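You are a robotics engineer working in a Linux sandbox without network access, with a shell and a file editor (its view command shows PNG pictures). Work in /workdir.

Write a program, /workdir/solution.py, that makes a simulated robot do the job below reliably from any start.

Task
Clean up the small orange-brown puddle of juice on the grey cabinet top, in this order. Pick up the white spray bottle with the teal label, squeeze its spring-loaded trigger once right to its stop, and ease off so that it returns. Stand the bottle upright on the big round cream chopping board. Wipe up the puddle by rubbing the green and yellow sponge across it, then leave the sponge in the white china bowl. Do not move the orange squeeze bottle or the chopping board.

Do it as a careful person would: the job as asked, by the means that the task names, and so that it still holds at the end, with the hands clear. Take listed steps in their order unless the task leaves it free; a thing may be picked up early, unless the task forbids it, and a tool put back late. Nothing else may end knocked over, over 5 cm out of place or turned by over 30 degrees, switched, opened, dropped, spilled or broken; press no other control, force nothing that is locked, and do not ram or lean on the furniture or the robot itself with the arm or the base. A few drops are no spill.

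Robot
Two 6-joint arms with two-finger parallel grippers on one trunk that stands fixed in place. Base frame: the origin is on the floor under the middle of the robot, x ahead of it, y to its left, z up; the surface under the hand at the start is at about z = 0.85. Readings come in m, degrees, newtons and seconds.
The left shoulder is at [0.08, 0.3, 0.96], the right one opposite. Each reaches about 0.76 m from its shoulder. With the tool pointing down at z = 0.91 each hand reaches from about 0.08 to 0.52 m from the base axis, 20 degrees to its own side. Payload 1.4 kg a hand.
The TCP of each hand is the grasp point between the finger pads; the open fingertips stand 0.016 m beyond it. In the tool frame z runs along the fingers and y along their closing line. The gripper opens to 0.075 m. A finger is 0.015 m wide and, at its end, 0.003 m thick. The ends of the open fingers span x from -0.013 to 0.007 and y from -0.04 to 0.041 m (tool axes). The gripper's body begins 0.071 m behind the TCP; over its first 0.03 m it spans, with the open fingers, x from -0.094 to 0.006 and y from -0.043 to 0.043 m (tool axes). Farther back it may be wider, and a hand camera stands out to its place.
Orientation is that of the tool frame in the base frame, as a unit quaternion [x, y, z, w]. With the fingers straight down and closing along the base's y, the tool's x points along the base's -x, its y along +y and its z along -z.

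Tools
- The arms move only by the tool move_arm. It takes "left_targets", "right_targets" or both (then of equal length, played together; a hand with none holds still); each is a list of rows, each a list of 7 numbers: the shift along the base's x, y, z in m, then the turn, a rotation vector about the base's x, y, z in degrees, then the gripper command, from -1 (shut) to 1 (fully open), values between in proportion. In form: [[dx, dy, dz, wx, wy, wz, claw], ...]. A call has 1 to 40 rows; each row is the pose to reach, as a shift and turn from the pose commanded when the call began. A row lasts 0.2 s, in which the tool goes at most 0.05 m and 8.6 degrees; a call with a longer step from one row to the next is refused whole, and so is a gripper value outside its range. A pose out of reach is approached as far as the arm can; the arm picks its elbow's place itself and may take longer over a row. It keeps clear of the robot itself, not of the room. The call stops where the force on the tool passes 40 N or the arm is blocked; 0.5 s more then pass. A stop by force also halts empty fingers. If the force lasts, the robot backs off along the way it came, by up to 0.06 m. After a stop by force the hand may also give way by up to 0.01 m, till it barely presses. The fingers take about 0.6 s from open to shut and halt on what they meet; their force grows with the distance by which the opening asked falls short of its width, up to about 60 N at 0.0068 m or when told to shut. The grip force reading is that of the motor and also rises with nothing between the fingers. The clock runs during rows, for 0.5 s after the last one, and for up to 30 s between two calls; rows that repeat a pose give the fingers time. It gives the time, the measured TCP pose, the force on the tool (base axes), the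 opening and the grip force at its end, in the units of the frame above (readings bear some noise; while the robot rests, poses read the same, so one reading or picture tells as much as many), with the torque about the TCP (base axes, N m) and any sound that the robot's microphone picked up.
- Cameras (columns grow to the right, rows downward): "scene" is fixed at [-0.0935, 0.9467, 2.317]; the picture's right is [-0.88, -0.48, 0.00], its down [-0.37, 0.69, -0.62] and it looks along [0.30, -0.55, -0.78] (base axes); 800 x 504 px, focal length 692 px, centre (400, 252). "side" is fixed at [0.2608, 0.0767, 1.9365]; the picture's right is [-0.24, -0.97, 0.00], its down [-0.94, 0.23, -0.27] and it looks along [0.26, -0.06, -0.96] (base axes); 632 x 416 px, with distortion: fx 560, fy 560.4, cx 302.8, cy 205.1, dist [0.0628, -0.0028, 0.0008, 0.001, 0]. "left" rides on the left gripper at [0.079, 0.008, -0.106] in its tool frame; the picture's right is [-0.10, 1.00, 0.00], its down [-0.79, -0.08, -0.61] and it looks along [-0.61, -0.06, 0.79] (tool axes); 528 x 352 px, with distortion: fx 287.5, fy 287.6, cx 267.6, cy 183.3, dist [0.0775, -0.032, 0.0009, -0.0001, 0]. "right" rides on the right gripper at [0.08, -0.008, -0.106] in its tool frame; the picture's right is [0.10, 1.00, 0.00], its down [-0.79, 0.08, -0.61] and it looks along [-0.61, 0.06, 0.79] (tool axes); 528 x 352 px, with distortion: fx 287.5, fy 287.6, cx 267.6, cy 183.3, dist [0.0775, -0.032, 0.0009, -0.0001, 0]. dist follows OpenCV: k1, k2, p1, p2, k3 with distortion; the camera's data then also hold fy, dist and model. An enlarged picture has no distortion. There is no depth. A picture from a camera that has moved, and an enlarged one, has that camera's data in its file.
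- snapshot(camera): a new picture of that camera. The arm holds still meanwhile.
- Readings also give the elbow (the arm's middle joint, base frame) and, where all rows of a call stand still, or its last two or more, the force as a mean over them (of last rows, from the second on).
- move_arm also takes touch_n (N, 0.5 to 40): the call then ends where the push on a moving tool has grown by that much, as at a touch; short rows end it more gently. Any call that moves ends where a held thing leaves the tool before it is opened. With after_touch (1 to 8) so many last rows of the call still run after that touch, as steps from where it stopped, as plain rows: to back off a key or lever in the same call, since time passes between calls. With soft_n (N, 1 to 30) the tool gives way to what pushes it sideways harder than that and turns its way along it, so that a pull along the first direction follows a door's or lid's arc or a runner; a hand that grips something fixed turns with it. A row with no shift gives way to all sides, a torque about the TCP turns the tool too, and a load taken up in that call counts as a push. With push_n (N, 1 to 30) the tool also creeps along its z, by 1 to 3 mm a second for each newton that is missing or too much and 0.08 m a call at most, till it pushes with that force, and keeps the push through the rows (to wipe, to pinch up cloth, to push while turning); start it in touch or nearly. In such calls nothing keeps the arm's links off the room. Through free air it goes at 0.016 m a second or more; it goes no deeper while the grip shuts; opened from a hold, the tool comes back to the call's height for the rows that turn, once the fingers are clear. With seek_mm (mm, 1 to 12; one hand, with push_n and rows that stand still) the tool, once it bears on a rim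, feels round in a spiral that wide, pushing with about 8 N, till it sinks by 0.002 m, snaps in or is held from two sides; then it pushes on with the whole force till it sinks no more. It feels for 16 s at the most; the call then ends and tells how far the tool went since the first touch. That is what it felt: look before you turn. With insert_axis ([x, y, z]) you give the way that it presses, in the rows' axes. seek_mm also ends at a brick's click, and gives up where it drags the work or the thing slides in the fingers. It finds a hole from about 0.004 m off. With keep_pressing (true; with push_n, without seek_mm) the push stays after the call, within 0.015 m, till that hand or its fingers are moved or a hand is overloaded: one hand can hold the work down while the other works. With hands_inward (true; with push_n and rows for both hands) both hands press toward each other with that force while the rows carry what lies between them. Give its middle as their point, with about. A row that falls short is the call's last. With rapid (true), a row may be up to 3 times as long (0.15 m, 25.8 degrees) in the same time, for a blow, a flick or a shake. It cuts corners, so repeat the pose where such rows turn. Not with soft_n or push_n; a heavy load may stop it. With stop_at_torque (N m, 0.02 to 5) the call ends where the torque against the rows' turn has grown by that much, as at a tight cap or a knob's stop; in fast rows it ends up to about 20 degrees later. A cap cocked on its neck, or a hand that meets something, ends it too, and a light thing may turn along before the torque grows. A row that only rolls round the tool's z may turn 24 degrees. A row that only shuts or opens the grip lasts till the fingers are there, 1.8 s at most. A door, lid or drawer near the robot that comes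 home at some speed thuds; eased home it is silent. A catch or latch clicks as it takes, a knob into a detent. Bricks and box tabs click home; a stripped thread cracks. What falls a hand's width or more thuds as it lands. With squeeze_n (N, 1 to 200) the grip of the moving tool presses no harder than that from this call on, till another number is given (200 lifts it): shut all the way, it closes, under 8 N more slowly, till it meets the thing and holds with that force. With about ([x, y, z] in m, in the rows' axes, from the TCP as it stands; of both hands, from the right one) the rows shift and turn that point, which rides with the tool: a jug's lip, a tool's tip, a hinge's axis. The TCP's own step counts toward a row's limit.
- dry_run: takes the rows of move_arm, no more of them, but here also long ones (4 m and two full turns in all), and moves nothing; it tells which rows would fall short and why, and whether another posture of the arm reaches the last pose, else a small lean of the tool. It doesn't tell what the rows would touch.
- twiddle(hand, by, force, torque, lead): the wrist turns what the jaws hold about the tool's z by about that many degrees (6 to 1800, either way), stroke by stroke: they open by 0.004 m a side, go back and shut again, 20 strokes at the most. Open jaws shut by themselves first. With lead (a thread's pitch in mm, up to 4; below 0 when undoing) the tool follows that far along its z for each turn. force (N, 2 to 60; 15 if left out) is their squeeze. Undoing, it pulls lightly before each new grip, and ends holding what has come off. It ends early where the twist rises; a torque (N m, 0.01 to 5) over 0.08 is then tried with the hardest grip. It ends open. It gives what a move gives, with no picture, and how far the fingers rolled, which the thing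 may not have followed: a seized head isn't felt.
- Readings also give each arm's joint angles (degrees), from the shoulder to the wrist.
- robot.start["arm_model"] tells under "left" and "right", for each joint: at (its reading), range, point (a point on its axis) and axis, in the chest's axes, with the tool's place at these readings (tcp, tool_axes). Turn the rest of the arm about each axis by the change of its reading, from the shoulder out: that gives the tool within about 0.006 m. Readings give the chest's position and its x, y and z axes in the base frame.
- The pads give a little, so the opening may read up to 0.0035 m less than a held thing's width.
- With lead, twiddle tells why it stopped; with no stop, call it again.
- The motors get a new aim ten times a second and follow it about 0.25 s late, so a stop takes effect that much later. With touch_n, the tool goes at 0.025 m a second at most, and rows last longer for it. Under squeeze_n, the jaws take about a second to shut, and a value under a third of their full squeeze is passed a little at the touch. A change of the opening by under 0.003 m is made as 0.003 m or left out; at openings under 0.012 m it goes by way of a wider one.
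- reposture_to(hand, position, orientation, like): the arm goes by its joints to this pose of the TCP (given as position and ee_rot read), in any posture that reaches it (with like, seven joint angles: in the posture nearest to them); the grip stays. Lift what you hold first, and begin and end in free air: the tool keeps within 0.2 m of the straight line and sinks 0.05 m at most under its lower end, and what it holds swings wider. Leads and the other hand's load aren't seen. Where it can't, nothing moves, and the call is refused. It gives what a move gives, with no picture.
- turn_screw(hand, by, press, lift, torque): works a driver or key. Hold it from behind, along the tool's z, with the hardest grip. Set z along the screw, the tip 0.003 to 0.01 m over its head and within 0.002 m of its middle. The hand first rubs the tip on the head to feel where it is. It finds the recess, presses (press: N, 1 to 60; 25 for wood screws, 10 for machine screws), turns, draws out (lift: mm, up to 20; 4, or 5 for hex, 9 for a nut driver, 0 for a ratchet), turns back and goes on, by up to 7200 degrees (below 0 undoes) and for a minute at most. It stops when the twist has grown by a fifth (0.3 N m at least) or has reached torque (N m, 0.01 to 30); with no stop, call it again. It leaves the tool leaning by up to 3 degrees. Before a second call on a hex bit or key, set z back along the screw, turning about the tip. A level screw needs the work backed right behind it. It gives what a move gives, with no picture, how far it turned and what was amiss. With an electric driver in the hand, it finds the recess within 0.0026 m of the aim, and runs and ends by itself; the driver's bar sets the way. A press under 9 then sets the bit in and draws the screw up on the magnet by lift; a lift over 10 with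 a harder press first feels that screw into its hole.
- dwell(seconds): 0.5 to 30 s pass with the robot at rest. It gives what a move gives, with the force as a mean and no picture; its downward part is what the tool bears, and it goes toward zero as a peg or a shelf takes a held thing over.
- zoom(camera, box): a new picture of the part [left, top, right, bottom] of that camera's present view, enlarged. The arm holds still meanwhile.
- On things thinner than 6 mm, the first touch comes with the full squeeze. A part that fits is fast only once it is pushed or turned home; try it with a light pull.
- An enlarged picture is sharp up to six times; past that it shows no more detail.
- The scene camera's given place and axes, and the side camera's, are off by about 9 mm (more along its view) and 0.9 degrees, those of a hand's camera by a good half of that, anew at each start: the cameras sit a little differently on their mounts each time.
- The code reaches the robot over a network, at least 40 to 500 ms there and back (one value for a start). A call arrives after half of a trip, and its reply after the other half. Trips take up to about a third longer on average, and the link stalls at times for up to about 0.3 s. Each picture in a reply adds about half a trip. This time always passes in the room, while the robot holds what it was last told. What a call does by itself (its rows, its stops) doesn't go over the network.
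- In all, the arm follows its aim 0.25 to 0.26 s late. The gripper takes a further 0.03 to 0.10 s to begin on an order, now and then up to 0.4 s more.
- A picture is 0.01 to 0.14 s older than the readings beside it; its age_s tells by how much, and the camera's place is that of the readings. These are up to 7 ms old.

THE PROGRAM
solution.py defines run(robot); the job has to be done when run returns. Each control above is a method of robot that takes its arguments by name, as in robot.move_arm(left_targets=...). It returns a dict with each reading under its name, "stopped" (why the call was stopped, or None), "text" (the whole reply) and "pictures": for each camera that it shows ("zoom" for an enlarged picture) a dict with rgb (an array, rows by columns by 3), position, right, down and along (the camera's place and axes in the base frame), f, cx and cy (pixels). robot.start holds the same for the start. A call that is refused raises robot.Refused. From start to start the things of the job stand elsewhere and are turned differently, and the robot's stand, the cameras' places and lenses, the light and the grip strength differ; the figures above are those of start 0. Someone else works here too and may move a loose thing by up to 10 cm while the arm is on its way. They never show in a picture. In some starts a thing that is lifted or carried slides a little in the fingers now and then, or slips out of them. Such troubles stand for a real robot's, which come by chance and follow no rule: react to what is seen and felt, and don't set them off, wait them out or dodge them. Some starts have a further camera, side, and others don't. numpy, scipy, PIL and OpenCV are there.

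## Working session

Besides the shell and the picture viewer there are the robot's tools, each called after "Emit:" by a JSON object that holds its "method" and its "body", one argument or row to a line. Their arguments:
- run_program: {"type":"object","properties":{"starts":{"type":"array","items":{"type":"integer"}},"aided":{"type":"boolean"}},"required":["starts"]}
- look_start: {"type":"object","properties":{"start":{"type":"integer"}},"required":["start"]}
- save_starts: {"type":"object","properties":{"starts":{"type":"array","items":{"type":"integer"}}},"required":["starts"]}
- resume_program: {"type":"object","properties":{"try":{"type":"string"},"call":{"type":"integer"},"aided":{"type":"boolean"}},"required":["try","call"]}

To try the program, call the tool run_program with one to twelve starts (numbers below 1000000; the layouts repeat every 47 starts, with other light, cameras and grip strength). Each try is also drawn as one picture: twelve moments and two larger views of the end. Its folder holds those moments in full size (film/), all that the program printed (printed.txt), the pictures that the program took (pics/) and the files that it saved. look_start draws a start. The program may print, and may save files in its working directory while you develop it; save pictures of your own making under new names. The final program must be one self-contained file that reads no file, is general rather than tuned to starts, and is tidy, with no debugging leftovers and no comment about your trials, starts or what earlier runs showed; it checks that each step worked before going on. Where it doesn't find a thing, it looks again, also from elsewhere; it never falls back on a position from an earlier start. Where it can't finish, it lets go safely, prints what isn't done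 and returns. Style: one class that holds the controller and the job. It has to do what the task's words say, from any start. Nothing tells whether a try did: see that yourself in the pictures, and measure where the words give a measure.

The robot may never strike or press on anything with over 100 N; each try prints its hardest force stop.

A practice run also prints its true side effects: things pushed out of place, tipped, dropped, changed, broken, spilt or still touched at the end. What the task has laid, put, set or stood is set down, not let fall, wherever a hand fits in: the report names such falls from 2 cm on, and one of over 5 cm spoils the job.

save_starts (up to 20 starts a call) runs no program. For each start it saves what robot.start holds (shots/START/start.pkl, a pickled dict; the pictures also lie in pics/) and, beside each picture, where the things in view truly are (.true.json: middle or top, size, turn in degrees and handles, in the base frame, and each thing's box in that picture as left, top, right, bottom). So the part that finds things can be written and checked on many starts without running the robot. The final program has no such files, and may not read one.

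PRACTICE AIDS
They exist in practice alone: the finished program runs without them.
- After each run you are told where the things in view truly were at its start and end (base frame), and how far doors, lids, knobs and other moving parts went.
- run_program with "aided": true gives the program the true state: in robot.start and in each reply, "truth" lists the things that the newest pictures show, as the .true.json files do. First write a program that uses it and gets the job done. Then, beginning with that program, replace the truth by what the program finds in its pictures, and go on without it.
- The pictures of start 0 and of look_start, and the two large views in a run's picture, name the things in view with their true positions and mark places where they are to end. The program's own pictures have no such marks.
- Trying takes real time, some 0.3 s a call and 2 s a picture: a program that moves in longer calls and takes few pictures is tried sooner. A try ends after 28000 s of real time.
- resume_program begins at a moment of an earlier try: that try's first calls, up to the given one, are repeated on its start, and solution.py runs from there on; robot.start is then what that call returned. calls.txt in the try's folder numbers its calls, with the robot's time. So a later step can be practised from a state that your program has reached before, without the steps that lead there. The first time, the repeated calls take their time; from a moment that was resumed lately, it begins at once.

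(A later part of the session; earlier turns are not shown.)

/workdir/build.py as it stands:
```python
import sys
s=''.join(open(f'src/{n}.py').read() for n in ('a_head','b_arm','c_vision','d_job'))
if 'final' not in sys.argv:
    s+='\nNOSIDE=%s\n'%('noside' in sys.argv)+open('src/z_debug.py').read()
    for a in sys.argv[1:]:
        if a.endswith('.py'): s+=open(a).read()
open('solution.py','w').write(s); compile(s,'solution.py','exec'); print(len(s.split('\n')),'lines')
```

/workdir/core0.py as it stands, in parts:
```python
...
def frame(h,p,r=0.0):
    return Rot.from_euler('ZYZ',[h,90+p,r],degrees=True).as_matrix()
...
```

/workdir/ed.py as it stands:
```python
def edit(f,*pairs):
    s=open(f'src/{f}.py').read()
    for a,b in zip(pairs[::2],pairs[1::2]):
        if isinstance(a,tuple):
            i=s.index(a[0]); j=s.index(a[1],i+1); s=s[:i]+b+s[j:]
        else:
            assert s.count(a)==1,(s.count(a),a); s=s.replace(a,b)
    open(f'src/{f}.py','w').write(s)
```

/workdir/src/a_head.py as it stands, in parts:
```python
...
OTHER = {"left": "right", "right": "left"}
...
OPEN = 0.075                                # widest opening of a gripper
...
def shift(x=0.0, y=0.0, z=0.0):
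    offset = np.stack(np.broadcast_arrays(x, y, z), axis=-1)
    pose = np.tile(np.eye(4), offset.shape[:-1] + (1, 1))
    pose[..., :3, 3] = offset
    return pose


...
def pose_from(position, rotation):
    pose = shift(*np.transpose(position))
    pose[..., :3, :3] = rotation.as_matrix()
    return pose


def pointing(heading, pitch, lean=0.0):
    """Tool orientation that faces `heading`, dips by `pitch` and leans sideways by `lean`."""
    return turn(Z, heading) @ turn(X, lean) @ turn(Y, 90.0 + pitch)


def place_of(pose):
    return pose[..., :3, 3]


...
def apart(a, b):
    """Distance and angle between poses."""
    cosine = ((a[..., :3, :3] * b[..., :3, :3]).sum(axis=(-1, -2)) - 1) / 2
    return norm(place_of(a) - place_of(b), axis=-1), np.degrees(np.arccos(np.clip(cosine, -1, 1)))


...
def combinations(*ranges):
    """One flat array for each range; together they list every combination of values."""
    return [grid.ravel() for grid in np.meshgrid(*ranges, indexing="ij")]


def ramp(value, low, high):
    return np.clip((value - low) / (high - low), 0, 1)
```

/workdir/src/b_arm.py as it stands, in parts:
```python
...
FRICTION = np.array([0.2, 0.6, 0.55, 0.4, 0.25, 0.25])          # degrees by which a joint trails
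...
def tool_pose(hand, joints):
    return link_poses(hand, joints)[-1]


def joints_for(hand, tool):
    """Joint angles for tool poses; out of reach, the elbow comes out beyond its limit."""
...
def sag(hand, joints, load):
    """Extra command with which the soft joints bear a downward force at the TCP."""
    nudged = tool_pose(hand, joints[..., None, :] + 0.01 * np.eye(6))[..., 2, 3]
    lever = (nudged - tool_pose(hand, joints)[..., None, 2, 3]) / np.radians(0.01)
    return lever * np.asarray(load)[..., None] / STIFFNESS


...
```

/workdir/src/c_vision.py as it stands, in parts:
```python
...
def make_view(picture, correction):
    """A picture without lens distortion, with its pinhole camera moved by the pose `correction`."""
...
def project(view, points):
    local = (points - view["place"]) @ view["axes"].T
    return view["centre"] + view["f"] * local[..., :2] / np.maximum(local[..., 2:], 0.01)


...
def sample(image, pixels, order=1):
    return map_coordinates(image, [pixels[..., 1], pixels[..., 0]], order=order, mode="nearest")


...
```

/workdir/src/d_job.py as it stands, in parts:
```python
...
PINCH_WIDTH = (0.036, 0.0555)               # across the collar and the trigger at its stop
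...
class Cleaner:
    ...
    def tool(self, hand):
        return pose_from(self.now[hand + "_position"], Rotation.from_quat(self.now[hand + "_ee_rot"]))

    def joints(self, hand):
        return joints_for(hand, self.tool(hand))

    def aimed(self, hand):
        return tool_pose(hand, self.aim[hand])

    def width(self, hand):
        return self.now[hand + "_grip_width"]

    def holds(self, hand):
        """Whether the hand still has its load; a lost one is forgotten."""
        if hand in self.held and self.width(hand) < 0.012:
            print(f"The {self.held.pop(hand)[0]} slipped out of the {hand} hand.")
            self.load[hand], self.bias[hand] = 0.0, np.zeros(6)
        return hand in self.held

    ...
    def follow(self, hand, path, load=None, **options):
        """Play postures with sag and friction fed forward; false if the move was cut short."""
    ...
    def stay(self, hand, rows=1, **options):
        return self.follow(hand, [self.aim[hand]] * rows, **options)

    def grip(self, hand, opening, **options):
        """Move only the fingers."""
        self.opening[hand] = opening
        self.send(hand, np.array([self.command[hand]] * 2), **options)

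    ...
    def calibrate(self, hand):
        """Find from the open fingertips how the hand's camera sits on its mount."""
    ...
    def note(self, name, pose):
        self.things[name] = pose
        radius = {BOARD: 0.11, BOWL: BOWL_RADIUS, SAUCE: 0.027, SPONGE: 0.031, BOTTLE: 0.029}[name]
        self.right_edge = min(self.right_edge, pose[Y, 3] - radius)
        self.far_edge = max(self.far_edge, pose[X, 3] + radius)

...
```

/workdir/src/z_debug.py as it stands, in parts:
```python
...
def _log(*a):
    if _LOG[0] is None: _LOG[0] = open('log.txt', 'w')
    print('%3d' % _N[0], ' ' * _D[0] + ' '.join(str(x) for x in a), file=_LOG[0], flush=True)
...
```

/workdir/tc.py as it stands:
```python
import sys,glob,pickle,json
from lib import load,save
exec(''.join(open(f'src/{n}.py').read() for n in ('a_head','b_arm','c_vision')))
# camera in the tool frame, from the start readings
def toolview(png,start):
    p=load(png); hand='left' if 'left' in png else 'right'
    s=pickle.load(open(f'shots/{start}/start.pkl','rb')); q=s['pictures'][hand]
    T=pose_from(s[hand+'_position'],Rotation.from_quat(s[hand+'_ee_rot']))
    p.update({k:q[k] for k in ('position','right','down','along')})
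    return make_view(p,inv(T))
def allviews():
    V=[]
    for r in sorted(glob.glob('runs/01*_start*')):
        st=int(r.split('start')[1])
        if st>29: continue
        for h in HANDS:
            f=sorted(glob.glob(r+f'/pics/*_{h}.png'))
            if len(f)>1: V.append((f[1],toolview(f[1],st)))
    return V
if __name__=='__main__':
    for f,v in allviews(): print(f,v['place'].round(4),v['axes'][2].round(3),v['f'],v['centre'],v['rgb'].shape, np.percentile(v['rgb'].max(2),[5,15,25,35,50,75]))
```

```bash
cd /workdir && cat > e1.py <<'E'
from ed import edit
edit('c_vision',
 ('FINGERTIPS = dict(','\n\n\ndef levelled'),
'''
# Two edges of an open finger, as its camera sees them: (x, y, z) in the tool frame.
FINGER_EDGES = [
    [(-0.0048, 0.0375, 0.0144), (-0.0162, 0.0375, 0.0024), (-0.0235, 0.0375, -0.0076), (-0.0313, 0.0375, -0.0196)],
    [(0.006, 0.0395, 0.0144), (0.006, 0.0434, -0.0076), (0.006, 0.0475, -0.0196), (0.006, 0.0545, -0.0356)]]''',
 '''            "dark": lambda: ramp(value, 1.6, 0.2),\n''','',
 'def juice_on_top(', '''def finger_shift(views):
    """Best (score, shift) that lays the fingers' edges on edges in these views, given in the tool frame."""
    ends = np.array([pair for edge in FINGER_EDGES for pair in zip(edge, edge[1:])])
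    ends = np.vstack([ends, ends * (1, -1, 1)])
    points = np.linspace(ends[:, 0], ends[:, 1], 10, endpoint=False)
    normals = np.diff(project(views[0], ends), axis=1)[:, 0, ::-1] * (1, -1)
    normals /= norm(normals, axis=1, keepdims=True)
    best = np.zeros(3)
    for step, count, blur in ((0.0012, 13, 1.8), (0.0003, 7, 1.0)):
        grid = np.column_stack(combinations(*[np.arange(-count, count + 1)] * 3))
        shifts = best + grid * (step, step, 2 * step) @ views[0]["axes"]
        scores = np.zeros(len(shifts))
        for view in views:
            image = np.log(cv2.GaussianBlur(view["rgb"].mean(axis=2), (0, 0), blur) + 20)
            down, right = np.gradient(image)
            pixels, steepness = project(view, points + shifts[:, None, None]), np.hypot(down, right) + 0.04
            across = sample(right / steepness, pixels) * normals[:, 0] + sample(down / steepness, pixels) * normals[:, 1]
            scores += (across ** 2).mean(axis=(1, 2)) / len(views)
        best = shifts[scores.argmax()]
    return scores.max(), best


def juice_on_top(''')
edit('d_job',
 ('    def calibrate(self, hand):','    def note('),
'''    def calibrate(self, hand):
        """Find from the open fingers how the hand's camera sits on its mount."""
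        readings = self.robot.start, dict(self.now, pictures=self.robot.snapshot(camera=hand)["pictures"])
        score, error = finger_shift([make_view(each["pictures"][hand], inv(self.tool(hand, each))) for each in readings])
        if score < 0.25:
            raise RuntimeError(f"the {hand} camera does not show its fingers")
        self.mount[hand] = shift(*-error)

''',
 '''    def tool(self, hand):
        return pose_from(self.now[hand + "_position"], Rotation.from_quat(self.now[hand + "_ee_rot"]))''',
 '''    def tool(self, hand, reading=None):
        reading = reading or self.now
        return pose_from(reading[hand + "_position"], Rotation.from_quat(reading[hand + "_ee_rot"]))''',
 ('            if not self.calibrate(hand) and','        self.things = {}'),
 '            self.calibrate(hand)\n',
 'TRIGGER = shift(0.014, 0, 0.204) ','TRIGGER = shift(0.014, 0, 0.210) ',
 '''        start, had_load = self.command[hand], hand in self.held
''','''        start, had_load, resting = self.command[hand], hand in self.held, self.tool(OTHER[hand])
''',
 '''            self.command[OTHER[hand]] = self.tool(OTHER[hand])
''','''            self.command[OTHER[hand]] = resting
''',
 '''    def straight(self, hand''','''    def resync(self, hand):
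        """Take the command of a free hand anew from its readings, if a stop has put the two apart."""
        if hand not in self.held and np.any(np.greater(apart(self.tool(hand), self.aimed(hand)), (0.008, 2.0))):
            self.command[hand] = tool_pose(hand, self.joints(hand) + self.lead[hand])
            self.bias[hand] = np.zeros(6)
            return self.stay(hand, 2)
        return True

    def straight(self, hand''',
 '''        return self.follow(hand, np.column_stack([np.interp(times, clock, joint) for joint in dense.T]))''',
 '''        path = np.column_stack([np.interp(times, clock, joint) for joint in dense.T])
        return self.follow(hand, path) and self.resync(hand)''',
 '''            squeezed = PINCH_WIDTH[0] < self.width(other) < PINCH_WIDTH[1]
            self.grip(other, OPEN)
''','''            squeezed = "click" in self.now["text"] or PINCH_WIDTH[0] < self.width(other) < PINCH_WIDTH[1]
            self.grip(other, OPEN)
''',
 'PINCH_WIDTH = (0.036, 0.0555) ','PINCH_WIDTH = (0.038, 0.052)  ')
edit('z_debug',
 ('_fo = fit_outline','_track = track'),
'''_fs = finger_shift
def finger_shift(views):
    r = _fs(views); _log('fingers %.2f' % r[0], r[1] * 1000); return r
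''')
E
python e1.py && cat > tc4.py <<'E'
exec(open('tc.py').read().split("if __name__")[0])
import time
np.set_printoptions(suppress=True,precision=1,linewidth=200)
for f,v in allviews():
    st=int(f.split('start')[1].split('/')[0]); h='left' if 'left' in f else 'right'; t=time.time()
    v0=toolview(f'shots/{st}/pics/000_{h}.png',st)
    print(st,h,*['%.2f %s'%(s,e*1000) for s,e in (finger_shift(x) for x in ([v0,v],[v0],[v]))],'%.1f'%(time.time()-t))
E
python tc4.py; grep -h -A3 "< travel" runs/011_start{0,2,3,4}/log.txt >/dev/null; grep -h -B1 "< travel" runs/011_start{0,2,3,4}/log.txt | grep " e \[" | sed 's/.* e \[/[/' | cut -c1-70 | head -50
```

```text
1 left 0.63 [ 0.2 -5.4  2.8] 0.52 [ 0.5 -5.4  3. ] 0.74 [ 0.2 -5.4  2.8] 1.5
1 right 0.62 [ 1.6 -0.2 -1.1] 0.49 [ 1.8 -0.2 -0.9] 0.76 [ 1.7 -0.2 -1.7] 1.3
0 left 0.69 [13.1  1.6 -7.3] 0.62 [13.1  1.6 -7.3] 0.76 [13.2  1.6 -7.9] 1.3
0 right 0.56 [ 0.1  1.5 -3.8] 0.44 [-8.4  6.8 11.2] 0.77 [ 0.1  1.5 -3.8] 1.4
10 left 0.59 [ 1.5 -2.3 -2.1] 0.46 [ 1.5 -2.3 -2.1] 0.73 [ 1.2 -2.3 -2.3] 1.2
10 right 0.63 [-8.8 -1.2  7.7] 0.50 [-8.4 -1.3  7.3] 0.76 [-8.8 -1.2  7.7] 1.4
19 left 0.63 [  3.3   2.7 -13.9] 0.52 [  3.3   2.7 -13.9] 0.74 [  3.3   2.7 -13.9] 1.4
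19 right 0.62 [  3.9   1.4 -16.1] 0.51 [  3.8   1.4 -15.4] 0.75 [  3.7   1.4 -16.3] 1.3
2 left 0.67 [-4.   0.5  4.6] 0.60 [-3.7  0.5  4.7] 0.74 [-3.8  0.5  3.9] 1.4
2 right 0.61 [ 6.5  5.1 -5.3] 0.47 [ 6.2  5.1 -3.9] 0.76 [ 6.3  5.1 -5.4] 1.4
3 left 0.69 [ 5.6  2.9 -9.1] 0.62 [ 5.9  3.  -8.9] 0.78 [ 5.6  2.9 -9.1] 1.3
3 right 0.58 [ 7.  -5.8 -9.3] 0.42 [ 6.9 -5.8 -8.7] 0.76 [ 6.8 -5.8 -9.5] 1.4
4 left 0.63 [-1.   2.6  2.5] 0.54 [-0.9  2.6  3.3] 0.74 [-1.3  2.6  2.3] 1.3
4 right 0.62 [-3.2  0.9 -0.2] 0.52 [-2.9  0.9 -0. ] 0.74 [-3.   1.2 -0.9] 1.5
[-1  0  2] dq [-0.1 -0.3 -0.2  0.2 -0.3 -0.2] F4 w 0.075 0.1 
[-1  1  2] dq [ 0.1 -0.6  0.1 -0.  -0.3 -0. ] F5 w 0.075 0.0 
[ 1  0 -1] dq [-0.2  0.4  0.2 -0.2 -0.  -0.4] F4 w 0.075 0.0 
[-1  1  0] dq [ 0.4 -0.1 -0.   0.2  0.5  0.9] F2 w 0.075 0.0 
[ 1  1 -2] dq [ 0.1 -0.1 -0.   1.4 -0.   0.8] F7 w 0.075 0.1 
[ 0  0 -4] dq [0.  0.2 0.  0.5 0.  0.1] F4 w 0.075 0.1 
[-2  0  2] dq [-0.1 -0.6 -0.   0.3 -0.1  0.1] F6 w 0.075 0.0 
[-1  1  1] dq [ 0.4 -0.5 -0.   0.2  0.5  0.1] F4 w 0.0748 0.1 
[-1  1  0] dq [ 0.1 -0.2  0.1  0.2 -0.3  0.5] F6 w 0.075 0.2 
[1 0 0] dq [-0.2  0.4 -0.5  0.4 -0.1  0.1] F3 w 0.0359 8.5 
[-2  0 -1] dq [ 0.   0.  -0.   0.7 -0.   0.6] F2 w 0.0359 8.7 
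[ 0  0 -1] dq [-0.1 -0.1  0.2  0.1 -0.4  0.2] F5 w 0.0359 8.8 
[-2  0  2] dq [ 0.4 -0.8  0.2 -0.1  0.5  0.5] F4 w 0.0748 0.1 
[-1 -1 -1] dq [ 0.  -0.1  0.1  0.4  0.3 -0.2] F4 w 0.075 0.1 
[-3  1  1] dq [ 0.2 -0.9  0.1  0.4 -0.2  0.2] F4 w 0.075 0.0 
[ 0 -3 -2] dq [-1.1  0.2  0.3  0.1 -0.2 -0.9] F3 w 0.075 0.1 
[-2 -1  0] dq [-0.  -0.5  0.1  0.4  0.2 -0. ] F4 w 0.075 0.1 
[0 3 0] dq [ 0.3 -0.2  0.6 -0.9  0.3 -0.3] F6 w 0.075 0.1 
[ 0  1 -4] dq [ 0.1  0.7  0.2 -0.5  0.2  0.2] F4 w 0.075 0.0 ['stops s
[ 1 -1  2] dq [-0.6 -0.2 -0.1 -0.2 -0.5 -0.4] F4 w 0.0748 0.0 ['stops 
[-4 -2 36] dq [-1.5 -2.1 -4.3  1.4 -0.6  3.3] F4 w 0.0748 0.1 ['stops 
[ 0 -2 -1] dq [-0.1 -0.   0.2 -0.2  0.4  0. ] F5 w 0.0748 0.1 ['stops 
[-2  0 -1] dq [ 0.1  0.1  0.2  0.1 -0.1 -0.2] F5 w 0.0345 8.6 ['stops 
[ 0 -2  1] dq [-0.1 -0.  -0.3  0.3  0.5  0.1] F3 w 0.0345 8.9 ['stops 
[-2 -1 -3] dq [-0.1  0.3 -0.3  0.8  0.1 -0. ] F9 w 0.0345 9.3 ['stops 
[-1  1  1] dq [ 0.  -0.5  0.2 -0.1 -0.3 -0.1] F4 w 0.075 0.0 ['stops s
[-1  0  1] dq [ 0.  -0.3 -0.2  0.4  0.1 -0.2] F3 w 0.0749 0.0 
[ 1 -1  0] dq [-0.2  0.5 -0.1 -0.1  0.1  0. ] F4 w 0.0749 0.0 
[-2  3  0] dq [ 0.8 -0.9  0.4  0.1  0.3  0.6] F3 w 0.0749 0.2 
[ 0 -1  1] dq [ 0.4 -0.4  0.1 -0.2  0.8 -0.1] F5 w 0.0749 0.1 
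[-1  0  0] dq [-0.3  0.4 -0.3  0.4 -0.5 -0.3] F5 w 0.0749 0.1 
[-1  0  0] dq [ 0.3 -0.3  0.1  0.1  0.3  0.2] F1 w 0.0749 0.0 
[ 0 -1 -2] dq [-0.1 -0.   0.1  0.5  0.3 -0.5] F8 w 0.0749 0.0 
[ 0 -1  0] dq [-0.1 -0.  -0.3  0.6 -0.   0.1] F6 w 0.0749 0.0 
[-1 -1  0] dq [-0.  -0.5  0.3 -0.1  0.1 -0.3] F3 w 0.0749 0.1 
[-2 -1  1] dq [-0.1 -0.8  0.2  0.3 -0.1 -0. ] F5 w 0.0749 0.0 
[-1  0  0] dq [-0.  -0.2  0.3 -0.1 -0.3 -0.3] F9 w 0.0749 0.1 
[-2  0  1] dq [ 0.1 -0.  -0.2  0.7  0.1  0. ] F3 w 0.0355 8.5 
[ 1 -1 -2] dq [-0.   0.6 -0.5  0.3  0.1 -0. ] F6 w 0.0358 8.8 
[0 1 4] dq [ 0.1 -0.2 -0.4  0.4 -0.   0.1] F3 w 0.0358 8.7 
[-1  0  2] dq [ 0.  -0.4 -0.1  0.   0.  -0. ] F3 w 0.0749 0.1 
[0 0 0] dq [-0.3 -0.1  0.1  0.  -0.6 -0.1] F4 w 0.075 0.0 
[-2  0  1] dq [ 0.2 -0.7  0.1  0.2  0.1  0.1] F3 w 0.075 0.0 
[ 1 -1 -2] dq [-0.6  0.4  0.2 -0.1 -0.1 -0.6] F4 w 0.075 0.1 
[-2  0  1] dq [ 0.3 -0.6  0.   0.2  0.3  0.6] F4 w 0.075 0.0 
[ 0  0 -1] dq [-0.1  0.   0.1 -0.  -0.3 -0. ] F9 w 0.075 0.1 
[0 0 1] dq [ 0.  -0.3  0.2  0.3 -0.   0.2] F11 w 0.075 0.1 
[0 0 2] dq [-0.2  0.1 -0.5  0.2 -0.2 -0.1] F3 w 0.075 0.0 
[ 2 -1  3] dq [-0.6 -0.1 -0.1 -0.6 -0.6 -0.5] F3 w 0.0748 0.1 
[-2  2  2] dq [ 0.3 -0.5  0.5 -0.2  0.1 -0.3] F5 w 0.0748 0.0 
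```

```bash
cd /workdir && cat > e1.py <<'E'
from ed import edit
edit('c_vision',
 ('def finger_shift(','def juice_on_top('), '''def finger_shift(view):
    """Best (score, shift) that lays the open fingers on the edges in a view, given in the tool frame."""
    ends = np.array([pair for edge in FINGER_EDGES for pair in zip(edge, edge[1:])])
    ends = np.vstack([ends, ends * (1, -1, 1)])
    points = np.linspace(ends[:, 0], ends[:, 1], 10, endpoint=False)
    along = np.diff(project(view, ends), axis=1)[:, 0]
    along /= norm(along, axis=1, keepdims=True)
    best = np.zeros(3)
    for step, count, blur in ((0.0012, 13, 1.8), (0.0003, 7, 1.0)):
        grid = np.column_stack(combinations(*[np.arange(-count, count + 1)] * 3))
        shifts = best + grid * (step, step, 2 * step) @ view["axes"]
        down, right = np.gradient(np.log(cv2.GaussianBlur(view["rgb"].mean(axis=2), (0, 0), blur) + 20))
        pixels, steepness = project(view, points + shifts[:, None, None]), np.hypot(down, right) + 0.04
        across = sample(right / steepness, pixels) * along[:, 1] - sample(down / steepness, pixels) * along[:, 0]
        scores = (across ** 2).mean(axis=(1, 2))
        best = shifts[scores.argmax()]
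    return scores.max(), best


''')
edit('d_job',
 ('        readings = self.robot.start, dict','            raise RuntimeError(f"the {hand} camera'),
'''        views = (make_view(self.robot.snapshot(camera=hand)["pictures"][hand], inv(self.tool(hand))),
                 make_view(self.robot.start["pictures"][hand], inv(self.tool(hand, self.robot.start))))
        score, error = max(map(finger_shift, views), key=lambda match: match[0])
        if score < 0.3:
''')
E
python e1.py; grep -n "stopped" runs/011_start2/log.txt | cut -c1-400; grep -n -B12 "e \[-4 -2 36" runs/011_start2/log.txt | cut -c1-200; python build.py
```

```text
99: 34  . 61.0 l 2 <0.5420 -0.1218 1.1305 t -74 -1 -3> e [  4   0 -38] dq [ 0.1  1.4  1.1  4.5 -0.2  0.5] F3 w 0.0238 57.3 ['stops so far: 1', 'stopped in row 2 (left hand): the arm was blocked; the commanded pose is now the measured one']
139- 58  . 97.0 l 1 <0.5153 0.1316 1.1383 t -65 -7 -0> e [ 0 -2 -2] dq [ 0.   1.   0.4 -3.6  0.3 -3.5] F7 w 0.0238 56.5 ['stops so far: 1']
140- 58  > release left [ 0  0 -1.] 0.1
141- 59   . 98.2 l 2 <0.5164 0.1321 1.1567 t -64 -9 3> e [ 1 -1 17] dq [ 0.1  0.9 -0.9 -6.6  0.2 -4.2] F3 w 0.0379 0.5 ['stops so far: 1']
142- 60   . 99.6 l 2 <0.5156 0.1321 1.1669 t -64 -10 4> e [ 0 -1 27] dq [ 0.   0.3 -1.7 -6.7  0.  -4.1] F2 w 0.0748 0.0 ['stops so far: 1']
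143- 61   . 102.0 l 9 <0.4686 0.2215 1.1642 t -64 -10 5> e [-3 -1 34] dq [  0.1   1.1  -1.8 -15.8  -1.8 -11.9] F2 w 0.0748 0.0 ['stops so far: 1']
144- 61  < release = None 
145- 61 < stand_on_board = (left,right) 
146- 62 < spot spray bottle = (0.8011,<0.5009 0.1262 0.8660 o 116 0 0>) TRUE [0.513, 0.131, 1.001] yaw -64.0 tilt 0 trig -0.0 
147- 62 > travel right [ 18 -50 135  33   0   0.]
148- 62 < travel = True 
149- 62 > travel left [ -5 -50 135  33   0   0.]
150- 62  route gaps 0.030 0.030 0.115 0.0s
151: 63  . 106.3 l 16 <0.3030 0.2767 1.0951 t -7 23 3> e [-4 -2 36] dq [-1.5 -2.1 -4.3  1.4 -0.6  3.3] F4 w 0.0748 0.1 ['stops so far: 1']
1509 lines
```

```bash
cd /workdir && awk '$1>=27 && $1<=36' runs/011_start2/log.txt | cut -c1-220;  awk '$1>=50 && $1<=58' runs/011_start2/log.txt | cut -c1-200; sed -n 33,36p runs/011_start2/calls.txt | cut -c1-400
```

```text
 27    track 0.68
 27   < sight_of left spray bottle = <0.5699 -0.1357 0.8690 o 89 1 -2> TRUE [0.575, -0.127, 0.985] yaw -90.0 tilt 0 trig -0.0 
 27  < close_in = <0.5699 -0.1357 0.8690 o 89 1 -2> 
 27  > realign [-0.012 -0.002  0.019]
 27  < realign = None 
 28   . 53.0 l 2 <0.5595 -0.1310 1.1273 t -75 -6 2> e [1 1 3] dq [ 0.  -0.1 -0.1 -0.3 -0.2  0.3] F7 w 0.0238 56.9 
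 28  < take_hold left spray bottle = True 
 29  . 54.8 l 6 <0.5592 -0.1302 1.1315 t -75 -5 1> e [ 0  1 -2] dq [ 0.1 -0.3  0.5  0.5 -0.3  0.2] F17 w 0.0238 56.8 
 30  . 56.4 l 5 <0.5590 -0.1329 1.1586 t -75 -5 0> e [  0  -1 -10] dq [-0.1  0.1  0.9  0.6 -0.2  0.4] F24 w 0.0238 56.7 
 31  . 57.4 l 2 <0.5607 -0.1307 1.1655 t -75 -5 1> e [ 2  1 -3] dq [ 0.1  0.1  0.2  0.3 -0.3  0.2] F13 w 0.0238 56.6 
 31 < pick_bottle = left 
 31 > squeeze_trigger left
 32  . 58.5 l 2 <0.5443 -0.1234 1.1501 t -73 -4 -0> e [  6  -1 -19] dq [ 0.1  1.4 -0.3  1.8 -0.4  0.5] F17 w 0.0238 56.9 
 33  . 59.5 l 2 <0.5402 -0.1228 1.1618 t -74 -5 1> e [ 2 -1 -7] dq [ 0.1  0.5  0.3 -0.2  0.  -0.1] F10 w 0.0238 57.2 
 34  . 61.0 l 2 <0.5420 -0.1218 1.1305 t -74 -1 -3> e [  4   0 -38] dq [ 0.1  1.4  1.1  4.5 -0.2  0.5] F3 w 0.0238 57.3 ['stops so far: 1', 'stopped in row 2 (left hand): the arm was blocked; the commanded pose is now th
 34 < squeeze_trigger = False 
 34 > squeeze_trigger left
 35  . 62.9 l 6 <0.5358 -0.1255 1.2143 t -75 -11 5> e [-3 -3 45] dq [-0.2  0.9 -6.1 -2.   0.5 -1. ] F8 w 0.0238 56.8 ['stops so far: 1']
 36  . 64.0 l 2 <0.5411 -0.1234 1.1744 t -74 -7 3> e [ 3 -1  6] dq [ 0.1  0.8 -1.1 -1.5  0.2  0. ] F10 w 0.0238 57.5 ['stops so far: 1']
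 50  . 84.0 r 14 <0.2965 -0.2243 1.0610 t 18 28 -0> e [ 1 -1  2] dq [-0.6 -0.2 -0.1 -0.2 -0.5 -0.4] F4 w 0.0748 0.0 ['stops so far: 1']
 50 < travel = True 
 50 > stand_on_board left
 51  . 89.1 l 22 <0.5087 0.1348 1.1861 t -64 -8 2> e [-7  2 17] dq [ 0.3 -1.2  0.9 -5.3 -0.  -4. ] F9 w 0.0238 56.7 ['stops so far: 1']
 52  . 90.1 l 2 <0.5103 0.1336 1.1834 t -64 -8 4> e [-5  0 15] dq [ 0.1 -1.   0.8 -4.8  0.  -1.8] F11 w 0.0238 57.1 ['stops so far: 1']
 53  . 91.2 l 2 <0.5127 0.1330 1.1825 t -64 -8 4> e [-3  0 14] dq [ 0.  -0.4  0.2 -4.6  0.1 -1.8] F11 w 0.0238 57.1 ['stops so far: 1']
 54  . 92.2 l 2 <0.5148 0.1324 1.1816 t -64 -8 4> e [ 0 -1 13] dq [-0.   0.1 -0.2 -4.5  0.  -1.7] F11 w 0.0238 57.0 ['stops so far: 1']
 55  < spot board = (0.7732,<0.5173 0.1306 0.8500 o 0 0 0>) TRUE [0.535, 0.135, 0.858] yaw -90.0 tilt 0 
 56  . 94.2 l 6 <0.5149 0.1331 1.1539 t -64 -8 3> e [ 0  0 14] dq [ 0.1 -0.1 -0.6 -3.4  0.1 -1.6] F5 w 0.0238 56.6 ['stops so far: 1']
 57  . 96.0 l 6 <0.5128 0.1326 1.1375 t -64 -7 1> e [-2 -1 -2] dq [ 0.1  0.3  1.3 -3.3  0.4 -1.7] F6 w 0.0238 56.6 ['stops so far: 1']
 58  . 97.0 l 1 <0.5153 0.1316 1.1383 t -65 -7 -0> e [ 0 -2 -2] dq [ 0.   1.   0.4 -3.6  0.3 -3.5] F7 w 0.0238 56.5 ['stops so far: 1']
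 58  > release left [ 0  0 -1.] 0.1
33 59.5 s move_arm
34 61.0 s move_arm
35 62.9 s move_arm
36 64.0 s move_arm
```

```bash
cd /workdir && cat > t6.py <<'E'
exec(''.join(open(f'src/{n}.py').read() for n in ('a_head','b_arm')))
T=shift(.5382,-.1218,1.1688)@pointing(-74,-5); q=joints_for('left',T); print(q,sag('left',q,6.4))
for b in (0,np.array([-.06,-1.2,-.54,-1.32,.36,-.48])):
  for l in (0,1):
    c=tool_pose('left',q+sag('left',q,6.4)+b-l*FRICTION*[0,1,1,1,0,0]); print(apart(c,shift(.5402,-.1228,1.1618)@pointing(-74,-5)))
E
python t6.py; grep -h "blocked" runs/*/printed.txt runs/*/log.txt | cut -c1-250 | head
```

```text
[-30.96149566  36.78754188  62.90022321 -16.5136323   42.83525228
  -4.65268384] [ 0.00000000e+00 -2.78265470e+00 -2.05791025e+00 -7.23712301e+00
 -5.04220114e-01  1.40264218e-04]
(np.float64(0.07896451186705081), np.float64(12.088264344831755))
(np.float64(0.09134773544341163), np.float64(13.637063620629787))
(np.float64(0.1010421455423579), np.float64(14.816649590285744))
(np.float64(0.1134433577135689), np.float64(16.366210652903938))
 34  . 61.0 l 2 <0.5420 -0.1218 1.1305 t -74 -1 -3> e [  4   0 -38] dq [ 0.1  1.4  1.1  4.5 -0.2  0.5] F3 w 0.0238 57.3 ['stops so far: 1', 'stopped in row 2 (left hand): the arm was blocked; the commanded pose is now the measured one']
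```

```bash
cd /workdir && cat > e1.py <<'E'
from ed import edit
edit('z_debug',
 """'F%.0f' % norm(o[h + '_ft_force']),""", """'F%.0f' % norm(o[h + '_ft_force']), 'lag%.0f' % (1000 * norm(place_of(c.command[h]) + k[h + '_targets'][-1][:3] - place_of(c.tool(h)))),""")
edit('d_job',
 "        for _ in range(20):\n            if not self.holds(hand):","        for _ in range(12):\n            if not self.holds(hand):")
E
python e1.py; python build.py
```

```text
1509 lines
```

Emit:
{"method": "run_program", "body": {
  "starts": [10,19,5,6,7,8,9,11],
  "aided": true
}}

```text
start 10: the program ran to its end; ended at 177 s after 97 calls; force stops 0; side effects: none; picture: runs/012_start10/film.png
truly, at the start (base frame, m): spray bottle middle [0.689, -0.007, 0.985], turned -175.0 degrees; spray bottle trigger middle [0.726, -0.004, 1.075], turned to -0.0 degrees (shut 0.0, open 20.0); chopping board middle [0.724, 0.287, 0.858], turned -98.0 degrees; sponge middle [0.535, -0.128, 0.867]; china bowl middle [0.707, -0.256, 0.878], turned -11.0 degrees; chilli squeeze bottle middle [0.524, -0.269, 0.956], turned -88.0 degrees; cabinet drawer middle [0.599, 0.283, 0.688], slid to 0.0 (shut 0.0, open 0.26); sink scraper middle [0.678, 0.546, 0.859], turned -88.0 degrees; freezer door middle [0.387, -0.615, 1.005], turned to 0.0 degrees (shut 0.0, open 110.0); tall cabinet door middle [0.494, -0.121, 0.466], turned to 0.0 degrees (shut 0.0, open 88.0)
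truly, at the end (base frame, m): spray bottle middle [0.753, 0.272, 1.001], turned 155.0 degrees; spray bottle trigger middle [0.786, 0.256, 1.092], turned to -0.0 degrees (shut 0.0, open 20.0); chopping board middle [0.724, 0.287, 0.858], turned -98.0 degrees; sponge middle [0.711, -0.259, 0.877]; china bowl middle [0.707, -0.256, 0.878], turned -11.0 degrees; chilli squeeze bottle middle [0.524, -0.269, 0.956], turned -88.0 degrees; spice jar middle [0.513, -0.428, 1.28], turned -118.0 degrees; spice jar middle [0.565, -0.396, 1.278], turned -115.0 degrees; spice jar lid middle [0.513, -0.428, 1.327], turned -118.0 degrees; spice jar middle [0.492, -0.49, 1.278], turned -132.0 degrees; freezer door middle [0.387, -0.615, 1.005], turned to 0.0 degrees (shut 0.0, open 110.0); spice jar lid middle [0.565, -0.396, 1.323], turned -115.0 degrees; spice jar lid middle [0.492, -0.49, 1.323], turned -132.0 degrees; spice jar middle [0.572, -0.472, 1.28], turned -120.0 degrees; spice jar middle [0.62, -0.433, 1.284], turned -110.0 degrees; spice jar middle [0.484, -0.567, 1.281], turned -138.0 degrees
truly, parts that move: spray bottle trigger turns from 0 (shut) to 20 (open) degrees: -0 at the start, -0 to 20 on the way, -0 at the end; cabinet drawer slides from 0 (shut) to 260 (open) mm: 0 at the start, 0 to 0 on the way, 0 at the end; freezer door turns from 0 (shut) to 110 (open) degrees: 0 at the start, 0 to 0 on the way, 0 at the end; tall cabinet door turns from 0 (shut) to 88 (open) degrees: 0 at the start, 0 to 0 on the way, 0 at the end; sink tap knob turns from 0 (shut) to 120 (open) degrees: 0 at the start, 0 to 0 on the way, 0 at the end
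The job is done.

start 19: the program ran to its end; ended at 183 s after 105 calls; force stops 0; side effects: bench sponge was laid on the spill, not wiped over it; picture: runs/012_start19/film.png
truly, at the start (base frame, m): spray bottle middle [0.697, -0.077, 0.985], turned 129.0 degrees; spray bottle trigger middle [0.72, -0.105, 1.075], turned to -0.0 degrees (shut 0.0, open 20.0); chopping board middle [0.635, 0.185, 0.858], turned -90.0 degrees; sponge middle [0.529, -0.207, 0.867]; china bowl middle [0.713, -0.32, 0.878], turned 90.0 degrees; chilli squeeze bottle middle [0.52, -0.304, 0.956], turned -86.0 degrees; cabinet drawer middle [0.599, 0.233, 0.688], slid to 0.0 (shut 0.0, open 0.26); sink scraper middle [0.678, 0.496, 0.859], turned -88.0 degrees; freezer door middle [0.387, -0.665, 1.005], turned to 0.0 degrees (shut 0.0, open 110.0)
truly, at the end (base frame, m): spray bottle middle [0.599, 0.159, 1.001], turned -138.0 degrees; spray bottle trigger middle [0.627, 0.183, 1.092], turned to -0.0 degrees (shut 0.0, open 20.0); chopping board middle [0.635, 0.185, 0.858], turned -90.0 degrees; sponge middle [0.521, -0.208, 0.867]; china bowl middle [0.713, -0.32, 0.878], turned 90.0 degrees; chilli squeeze bottle middle [0.52, -0.304, 0.956], turned -86.0 degrees; spice jar middle [0.513, -0.478, 1.28], turned -118.0 degrees; spice jar middle [0.565, -0.446, 1.278], turned -115.0 degrees; spice jar lid middle [0.513, -0.478, 1.327], turned -118.0 degrees; spice jar middle [0.492, -0.54, 1.278], turned -132.0 degrees; spice jar lid middle [0.565, -0.446, 1.323], turned -115.0 degrees
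truly, parts that move: spray bottle trigger turns from 0 (shut) to 20 (open) degrees: -0 at the start, -0 to 20 on the way, -0 at the end; cabinet drawer slides from 0 (shut) to 260 (open) mm: 0 at the start, 0 to 0 on the way, 0 at the end; freezer door turns from 0 (shut) to 110 (open) degrees: 0 at the start, 0 to 0 on the way, 0 at the end; tall cabinet door turns from 0 (shut) to 88 (open) degrees: 0 at the start, 0 to 0 on the way, 0 at the end
The spray bottle slipped out of the right hand.
Stopping: the puddle is out of reach
Not done: wipe up the puddle; leave the sponge in the bowl.

start 5: the program ran to its end; ended at 161 s after 100 calls; force stops 0; side effects: none; picture: runs/012_start5/film.png
truly, at the start (base frame, m): spray bottle middle [0.686, -0.057, 0.985], turned -153.0 degrees; spray bottle trigger middle [0.719, -0.041, 1.075], turned to -0.0 degrees (shut 0.0, open 20.0); chopping board middle [0.669, 0.189, 0.858], turned 88.0 degrees; sponge middle [0.552, -0.219, 0.866]; china bowl middle [0.748, -0.325, 0.878], turned 91.0 degrees; chilli squeeze bottle middle [0.521, -0.358, 0.956], turned 79.0 degrees; cabinet drawer middle [0.599, 0.233, 0.688], slid to 0.0 (shut 0.0, open 0.26); sink scraper middle [0.678, 0.496, 0.859], turned -88.0 degrees; freezer door middle [0.387, -0.665, 1.005], turned to 0.0 degrees (shut 0.0, open 110.0)
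truly, at the end (base frame, m): spray bottle middle [0.606, 0.149, 1.001], turned -140.0 degrees; spray bottle trigger middle [0.635, 0.172, 1.092], turned to -0.0 degrees (shut 0.0, open 20.0); chopping board middle [0.669, 0.189, 0.858], turned 89.0 degrees; sponge middle [0.747, -0.33, 0.877]; china bowl middle [0.748, -0.325, 0.878], turned 91.0 degrees; chilli squeeze bottle middle [0.521, -0.358, 0.956], turned 79.0 degrees; spice jar middle [0.513, -0.478, 1.28], turned -118.0 degrees; spice jar middle [0.565, -0.446, 1.278], turned -115.0 degrees; spice jar lid middle [0.513, -0.478, 1.327], turned -118.0 degrees; spice jar middle [0.492, -0.54, 1.278], turned -132.0 degrees; spice jar lid middle [0.565, -0.446, 1.323], turned -115.0 degrees
truly, parts that move: spray bottle trigger turns from 0 (shut) to 20 (open) degrees: -0 at the start, -0 to 20 on the way, -0 at the end; cabinet drawer slides from 0 (shut) to 260 (open) mm: 0 at the start, 0 to 0 on the way, 0 at the end; freezer door turns from 0 (shut) to 110 (open) degrees: 0 at the start, 0 to 0 on the way, 0 at the end; tall cabinet door turns from 0 (shut) to 88 (open) degrees: 0 at the start, 0 to 0 on the way, 0 at the end
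The job is done.

start 6: the program ran to its end; ended at 158 s after 91 calls; force stops 0; side effects: none; picture: runs/012_start6/film.png
truly, at the start (base frame, m): spray bottle middle [0.684, -0.083, 0.985], turned -174.0 degrees; spray bottle trigger middle [0.721, -0.079, 1.075], turned to -0.0 degrees (shut 0.0, open 20.0); chopping board middle [0.654, 0.226, 0.858], turned -82.0 degrees; sponge middle [0.535, -0.241, 0.867]; china bowl middle [0.717, -0.24, 0.878], turned -71.0 degrees; chilli squeeze bottle middle [0.531, -0.347, 0.956], turned -89.0 degrees; cabinet drawer middle [0.599, 0.233, 0.688], slid to 0.0 (shut 0.0, open 0.26); sink scraper middle [0.678, 0.496, 0.859], turned -88.0 degrees; freezer door middle [0.387, -0.665, 1.005], turned to 0.0 degrees (shut 0.0, open 110.0)
truly, at the end (base frame, m): spray bottle middle [0.606, 0.181, 1.001], turned -140.0 degrees; spray bottle trigger middle [0.635, 0.205, 1.092], turned to -0.0 degrees (shut 0.0, open 20.0); chopping board middle [0.654, 0.226, 0.858], turned -82.0 degrees; sponge middle [0.72, -0.238, 0.876]; china bowl middle [0.717, -0.24, 0.878], turned -71.0 degrees; chilli squeeze bottle middle [0.531, -0.347, 0.956], turned -89.0 degrees; spice jar middle [0.513, -0.478, 1.28], turned -118.0 degrees; spice jar middle [0.565, -0.446, 1.278], turned -115.0 degrees; spice jar lid middle [0.513, -0.478, 1.327], turned -118.0 degrees; spice jar lid middle [0.565, -0.446, 1.323], turned -115.0 degrees
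truly, parts that move: spray bottle trigger turns from 0 (shut) to 20 (open) degrees: -0 at the start, -0 to 20 on the way, -0 at the end; cabinet drawer slides from 0 (shut) to 260 (open) mm: 0 at the start, 0 to 0 on the way, 0 at the end; freezer door turns from 0 (shut) to 110 (open) degrees: 0 at the start, 0 to 0 on the way, 0 at the end; tall cabinet door turns from 0 (shut) to 88 (open) degrees: 0 at the start, 0 to 0 on the way, 0 at the end
The job is done.

start 7: the program ran to its end; ended at 184 s after 103 calls; force stops 0; side effects: none; picture: runs/012_start7/film.png
truly, at the start (base frame, m): spray bottle middle [0.697, -0.142, 0.985], turned -1.0 degrees; spray bottle trigger middle [0.66, -0.141, 1.075], turned to -0.0 degrees (shut 0.0, open 20.0); chopping board middle [0.686, 0.157, 0.858], turned 109.0 degrees; sponge middle [0.542, -0.277, 0.867]; china bowl middle [0.713, -0.328, 0.878], turned -68.0 degrees; chilli squeeze bottle middle [0.568, -0.395, 0.955], turned 19.0 degrees; cabinet drawer middle [0.599, 0.183, 0.688], slid to 0.0 (shut 0.0, open 0.26); sink scraper middle [0.678, 0.446, 0.859], turned -88.0 degrees; freezer door middle [0.387, -0.715, 1.005], turned to 0.0 degrees (shut 0.0, open 110.0); tall cabinet door middle [0.494, -0.221, 0.466], turned to 0.0 degrees (shut 0.0, open 88.0)
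truly, at the end (base frame, m): spray bottle middle [0.641, 0.102, 1.001], turned 33.0 degrees; spray bottle trigger middle [0.61, 0.083, 1.092], turned to -0.0 degrees (shut 0.0, open 20.0); chopping board middle [0.686, 0.157, 0.858], turned 109.0 degrees; sponge middle [0.717, -0.329, 0.876]; china bowl middle [0.712, -0.327, 0.878], turned -68.0 degrees; chilli squeeze bottle middle [0.568, -0.395, 0.955], turned 19.0 degrees; spice jar middle [0.513, -0.528, 1.28], turned -118.0 degrees; spice jar middle [0.565, -0.496, 1.278], turned -115.0 degrees
truly, parts that move: spray bottle trigger turns from 0 (shut) to 20 (open) degrees: -0 at the start, -0 to 20 on the way, -0 at the end; cabinet drawer slides from 0 (shut) to 260 (open) mm: 0 at the start, 0 to 0 on the way, 0 at the end; freezer door turns from 0 (shut) to 110 (open) degrees: 0 at the start, 0 to 0 on the way, 0 at the end; tall cabinet door turns from 0 (shut) to 88 (open) degrees: 0 at the start, 0 to 0 on the way, 0 at the end
The job is done.

start 8: the program ran to its end; ended at 177 s after 94 calls; force stops 0; side effects: none; picture: runs/012_start8/film.png
truly, at the start (base frame, m): spray bottle middle [0.639, -0.115, 0.985], turned 38.0 degrees; spray bottle trigger middle [0.61, -0.137, 1.075], turned to -0.0 degrees (shut 0.0, open 20.0); chopping board middle [0.67, 0.142, 0.858], turned -2.0 degrees; sponge middle [0.511, -0.269, 0.866]; china bowl middle [0.678, -0.314, 0.878], turned 100.0 degrees; chilli squeeze bottle middle [0.461, -0.377, 0.956], turned -72.0 degrees; cabinet drawer middle [0.549, 0.183, 0.688], slid to 0.0 (shut 0.0, open 0.26); sink scraper middle [0.628, 0.446, 0.859], turned -88.0 degrees; dish soap bottle middle [0.782, 0.482, 0.957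], turned -40.0 degrees; freezer door middle [0.337, -0.715, 1.005], turned to 0.0 degrees (shut 0.0, open 110.0); tall cabinet door middle [0.444, -0.221, 0.466], turned to 0.0 degrees (shut 0.0, open 88.0)
truly, at the end (base frame, m): spray bottle middle [0.63, 0.103, 1.001], turned 39.0 degrees; spray bottle trigger middle [0.601, 0.08, 1.091], turned to -0.0 degrees (shut 0.0, open 20.0); chopping board middle [0.67, 0.142, 0.858], turned -3.0 degrees; sponge middle [0.68, -0.308, 0.877]; china bowl middle [0.678, -0.314, 0.878], turned 100.0 degrees; chilli squeeze bottle middle [0.461, -0.377, 0.956], turned -72.0 degrees; spice jar middle [0.463, -0.528, 1.28], turned -118.0 degrees; spice jar middle [0.515, -0.496, 1.278], turned -115.0 degrees; spice jar lid middle [0.515, -0.496, 1.323], turned -115.0 degrees; spice jar lid middle [0.463, -0.528, 1.327], turned -118.0 degrees; sink scraper middle [0.628, 0.446, 0.859], turned -88.0 degrees
truly, parts that move: spray bottle trigger turns from 0 (shut) to 20 (open) degrees: -0 at the start, -0 to 20 on the way, -0 at the end; cabinet drawer slides from 0 (shut) to 260 (open) mm: 0 at the start, 0 to 0 on the way, 0 at the end; freezer door turns from 0 (shut) to 110 (open) degrees: 0 at the start, 0 to 0 on the way, 0 at the end; tall cabinet door turns from 0 (shut) to 88 (open) degrees: 0 at the start, 0 to 0 on the way, 0 at the end
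The job is done.

start 9: the program ran to its end; ended at 162 s after 92 calls; force stops 0; side effects: none; picture: runs/012_start9/film.png
truly, at the start (base frame, m): spray bottle middle [0.635, -0.061, 0.985], turned -179.0 degrees; spray bottle trigger middle [0.671, -0.06, 1.075], turned to -0.0 degrees (shut 0.0, open 20.0); chopping board middle [0.64, 0.224, 0.858], turned 83.0 degrees; sponge middle [0.517, -0.194, 0.866]; china bowl middle [0.688, -0.262, 0.878], turned -116.0 degrees; chilli squeeze bottle middle [0.495, -0.287, 0.956], turned -83.0 degrees; cabinet drawer middle [0.549, 0.233, 0.688], slid to 0.0 (shut 0.0, open 0.26); sink scraper middle [0.628, 0.496, 0.859], turned -88.0 degrees; freezer door middle [0.337, -0.665, 1.005], turned to 0.0 degrees (shut 0.0, open 110.0)
truly, at the end (base frame, m): spray bottle middle [0.665, 0.219, 1.001], turned 141.0 degrees; spray bottle trigger middle [0.694, 0.196, 1.092], turned to -0.0 degrees (shut 0.0, open 20.0); chopping board middle [0.64, 0.224, 0.858], turned 83.0 degrees; sponge middle [0.689, -0.266, 0.877]; china bowl middle [0.688, -0.262, 0.878], turned -116.0 degrees; chilli squeeze bottle middle [0.495, -0.287, 0.956], turned -83.0 degrees; spice jar middle [0.463, -0.478, 1.28], turned -118.0 degrees; spice jar middle [0.515, -0.446, 1.278], turned -115.0 degrees; spice jar lid middle [0.463, -0.478, 1.327], turned -118.0 degrees; spice jar lid middle [0.515, -0.446, 1.323], turned -115.0 degrees; spice jar middle [0.442, -0.54, 1.278], turned -132.0 degrees; spice jar lid middle [0.442, -0.54, 1.323], turned -132.0 degrees; spice jar middle [0.522, -0.522, 1.28], turned -120.0 degrees; spice jar middle [0.57, -0.483, 1.284], turned -110.0 degrees; freezer door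 middle [0.337, -0.665, 1.005], turned to 0.0 degrees (shut 0.0, open 110.0)
truly, parts that move: spray bottle trigger turns from 0 (shut) to 20 (open) degrees: -0 at the start, -0 to 20 on the way, -0 at the end; cabinet drawer slides from 0 (shut) to 260 (open) mm: 0 at the start, 0 to 0 on the way, 0 at the end; freezer door turns from 0 (shut) to 110 (open) degrees: 0 at the start, 0 to 0 on the way, 0 at the end; sink tap knob turns from 0 (shut) to 120 (open) degrees: 0 at the start, 0 to 0 on the way, 0 at the end; tall cabinet door turns from 0 (shut) to 88 (open) degrees: 0 at the start, 0 to 0 on the way, 0 at the end
The job is done.

start 11: the program ran to its end; ended at 22 s after 5 calls; force stops 0; side effects: bench sponge was laid on the spill, not wiped over it; picture: runs/012_start11/film.png
truly, at the start (base frame, m): spray bottle middle [0.601, -0.107, 0.985], turned 178.0 degrees; spray bottle trigger middle [0.638, -0.108, 1.075], turned to -0.0 degrees (shut 0.0, open 20.0); chopping board middle [0.586, 0.195, 0.858], turned -84.0 degrees; sponge middle [0.47, -0.235, 0.866]; china bowl middle [0.605, -0.23, 0.878], turned -90.0 degrees; chilli squeeze bottle middle [0.54, -0.355, 0.955], turned -107.0 degrees; cabinet drawer middle [0.499, 0.233, 0.688], slid to 0.0 (shut 0.0, open 0.26); freezer door middle [0.287, -0.665, 1.005], turned to 0.0 degrees (shut 0.0, open 110.0); sink scraper middle [0.578, 0.496, 0.859], turned -88.0 degrees; spice jar middle [0.465, -0.446, 1.278], turned -115.0 degrees; spice jar middle [0.413, -0.478, 1.28], turned -118.0 degrees; tall cabinet door middle [0.394, -0.171, 0.466], turned to 0.0 degrees (shut 0.0, open 88.0)
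truly, at the end (base frame, m): spray bottle middle [0.601, -0.107, 0.985], turned 178.0 degrees; spray bottle trigger middle [0.638, -0.108, 1.075], turned to -0.0 degrees (shut 0.0, open 20.0); chopping board middle [0.586, 0.195, 0.858], turned -84.0 degrees; sponge middle [0.47, -0.235, 0.866]; china bowl middle [0.605, -0.23, 0.878], turned -90.0 degrees; chilli squeeze bottle middle [0.54, -0.355, 0.955], turned -107.0 degrees; cabinet drawer middle [0.499, 0.233, 0.688], slid to 0.0 (shut 0.0, open 0.26); spice jar middle [0.465, -0.446, 1.278], turned -115.0 degrees; spice jar middle [0.413, -0.478, 1.28], turned -118.0 degrees; sink scraper middle [0.578, 0.496, 0.859], turned -88.0 degrees; freezer door middle [0.287, -0.665, 1.005], turned to 0.0 degrees (shut 0.0, open 110.0)
truly, parts that move: spray bottle trigger turns from 0 (shut) to 20 (open) degrees: -0 at the start, -0 to -0 on the way, -0 at the end; cabinet drawer slides from 0 (shut) to 260 (open) mm: 0 at the start, 0 to 0 on the way, 0 at the end; freezer door turns from 0 (shut) to 110 (open) degrees: 0 at the start, 0 to 0 on the way, 0 at the end; tall cabinet door turns from 0 (shut) to 88 (open) degrees: 0 at the start, 0 to 0 on the way, 0 at the end
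Stopping: the left arm cannot be drawn back
Not done: squeeze the trigger; stand the bottle on the board; wipe up the puddle; leave the sponge in the bowl.
```

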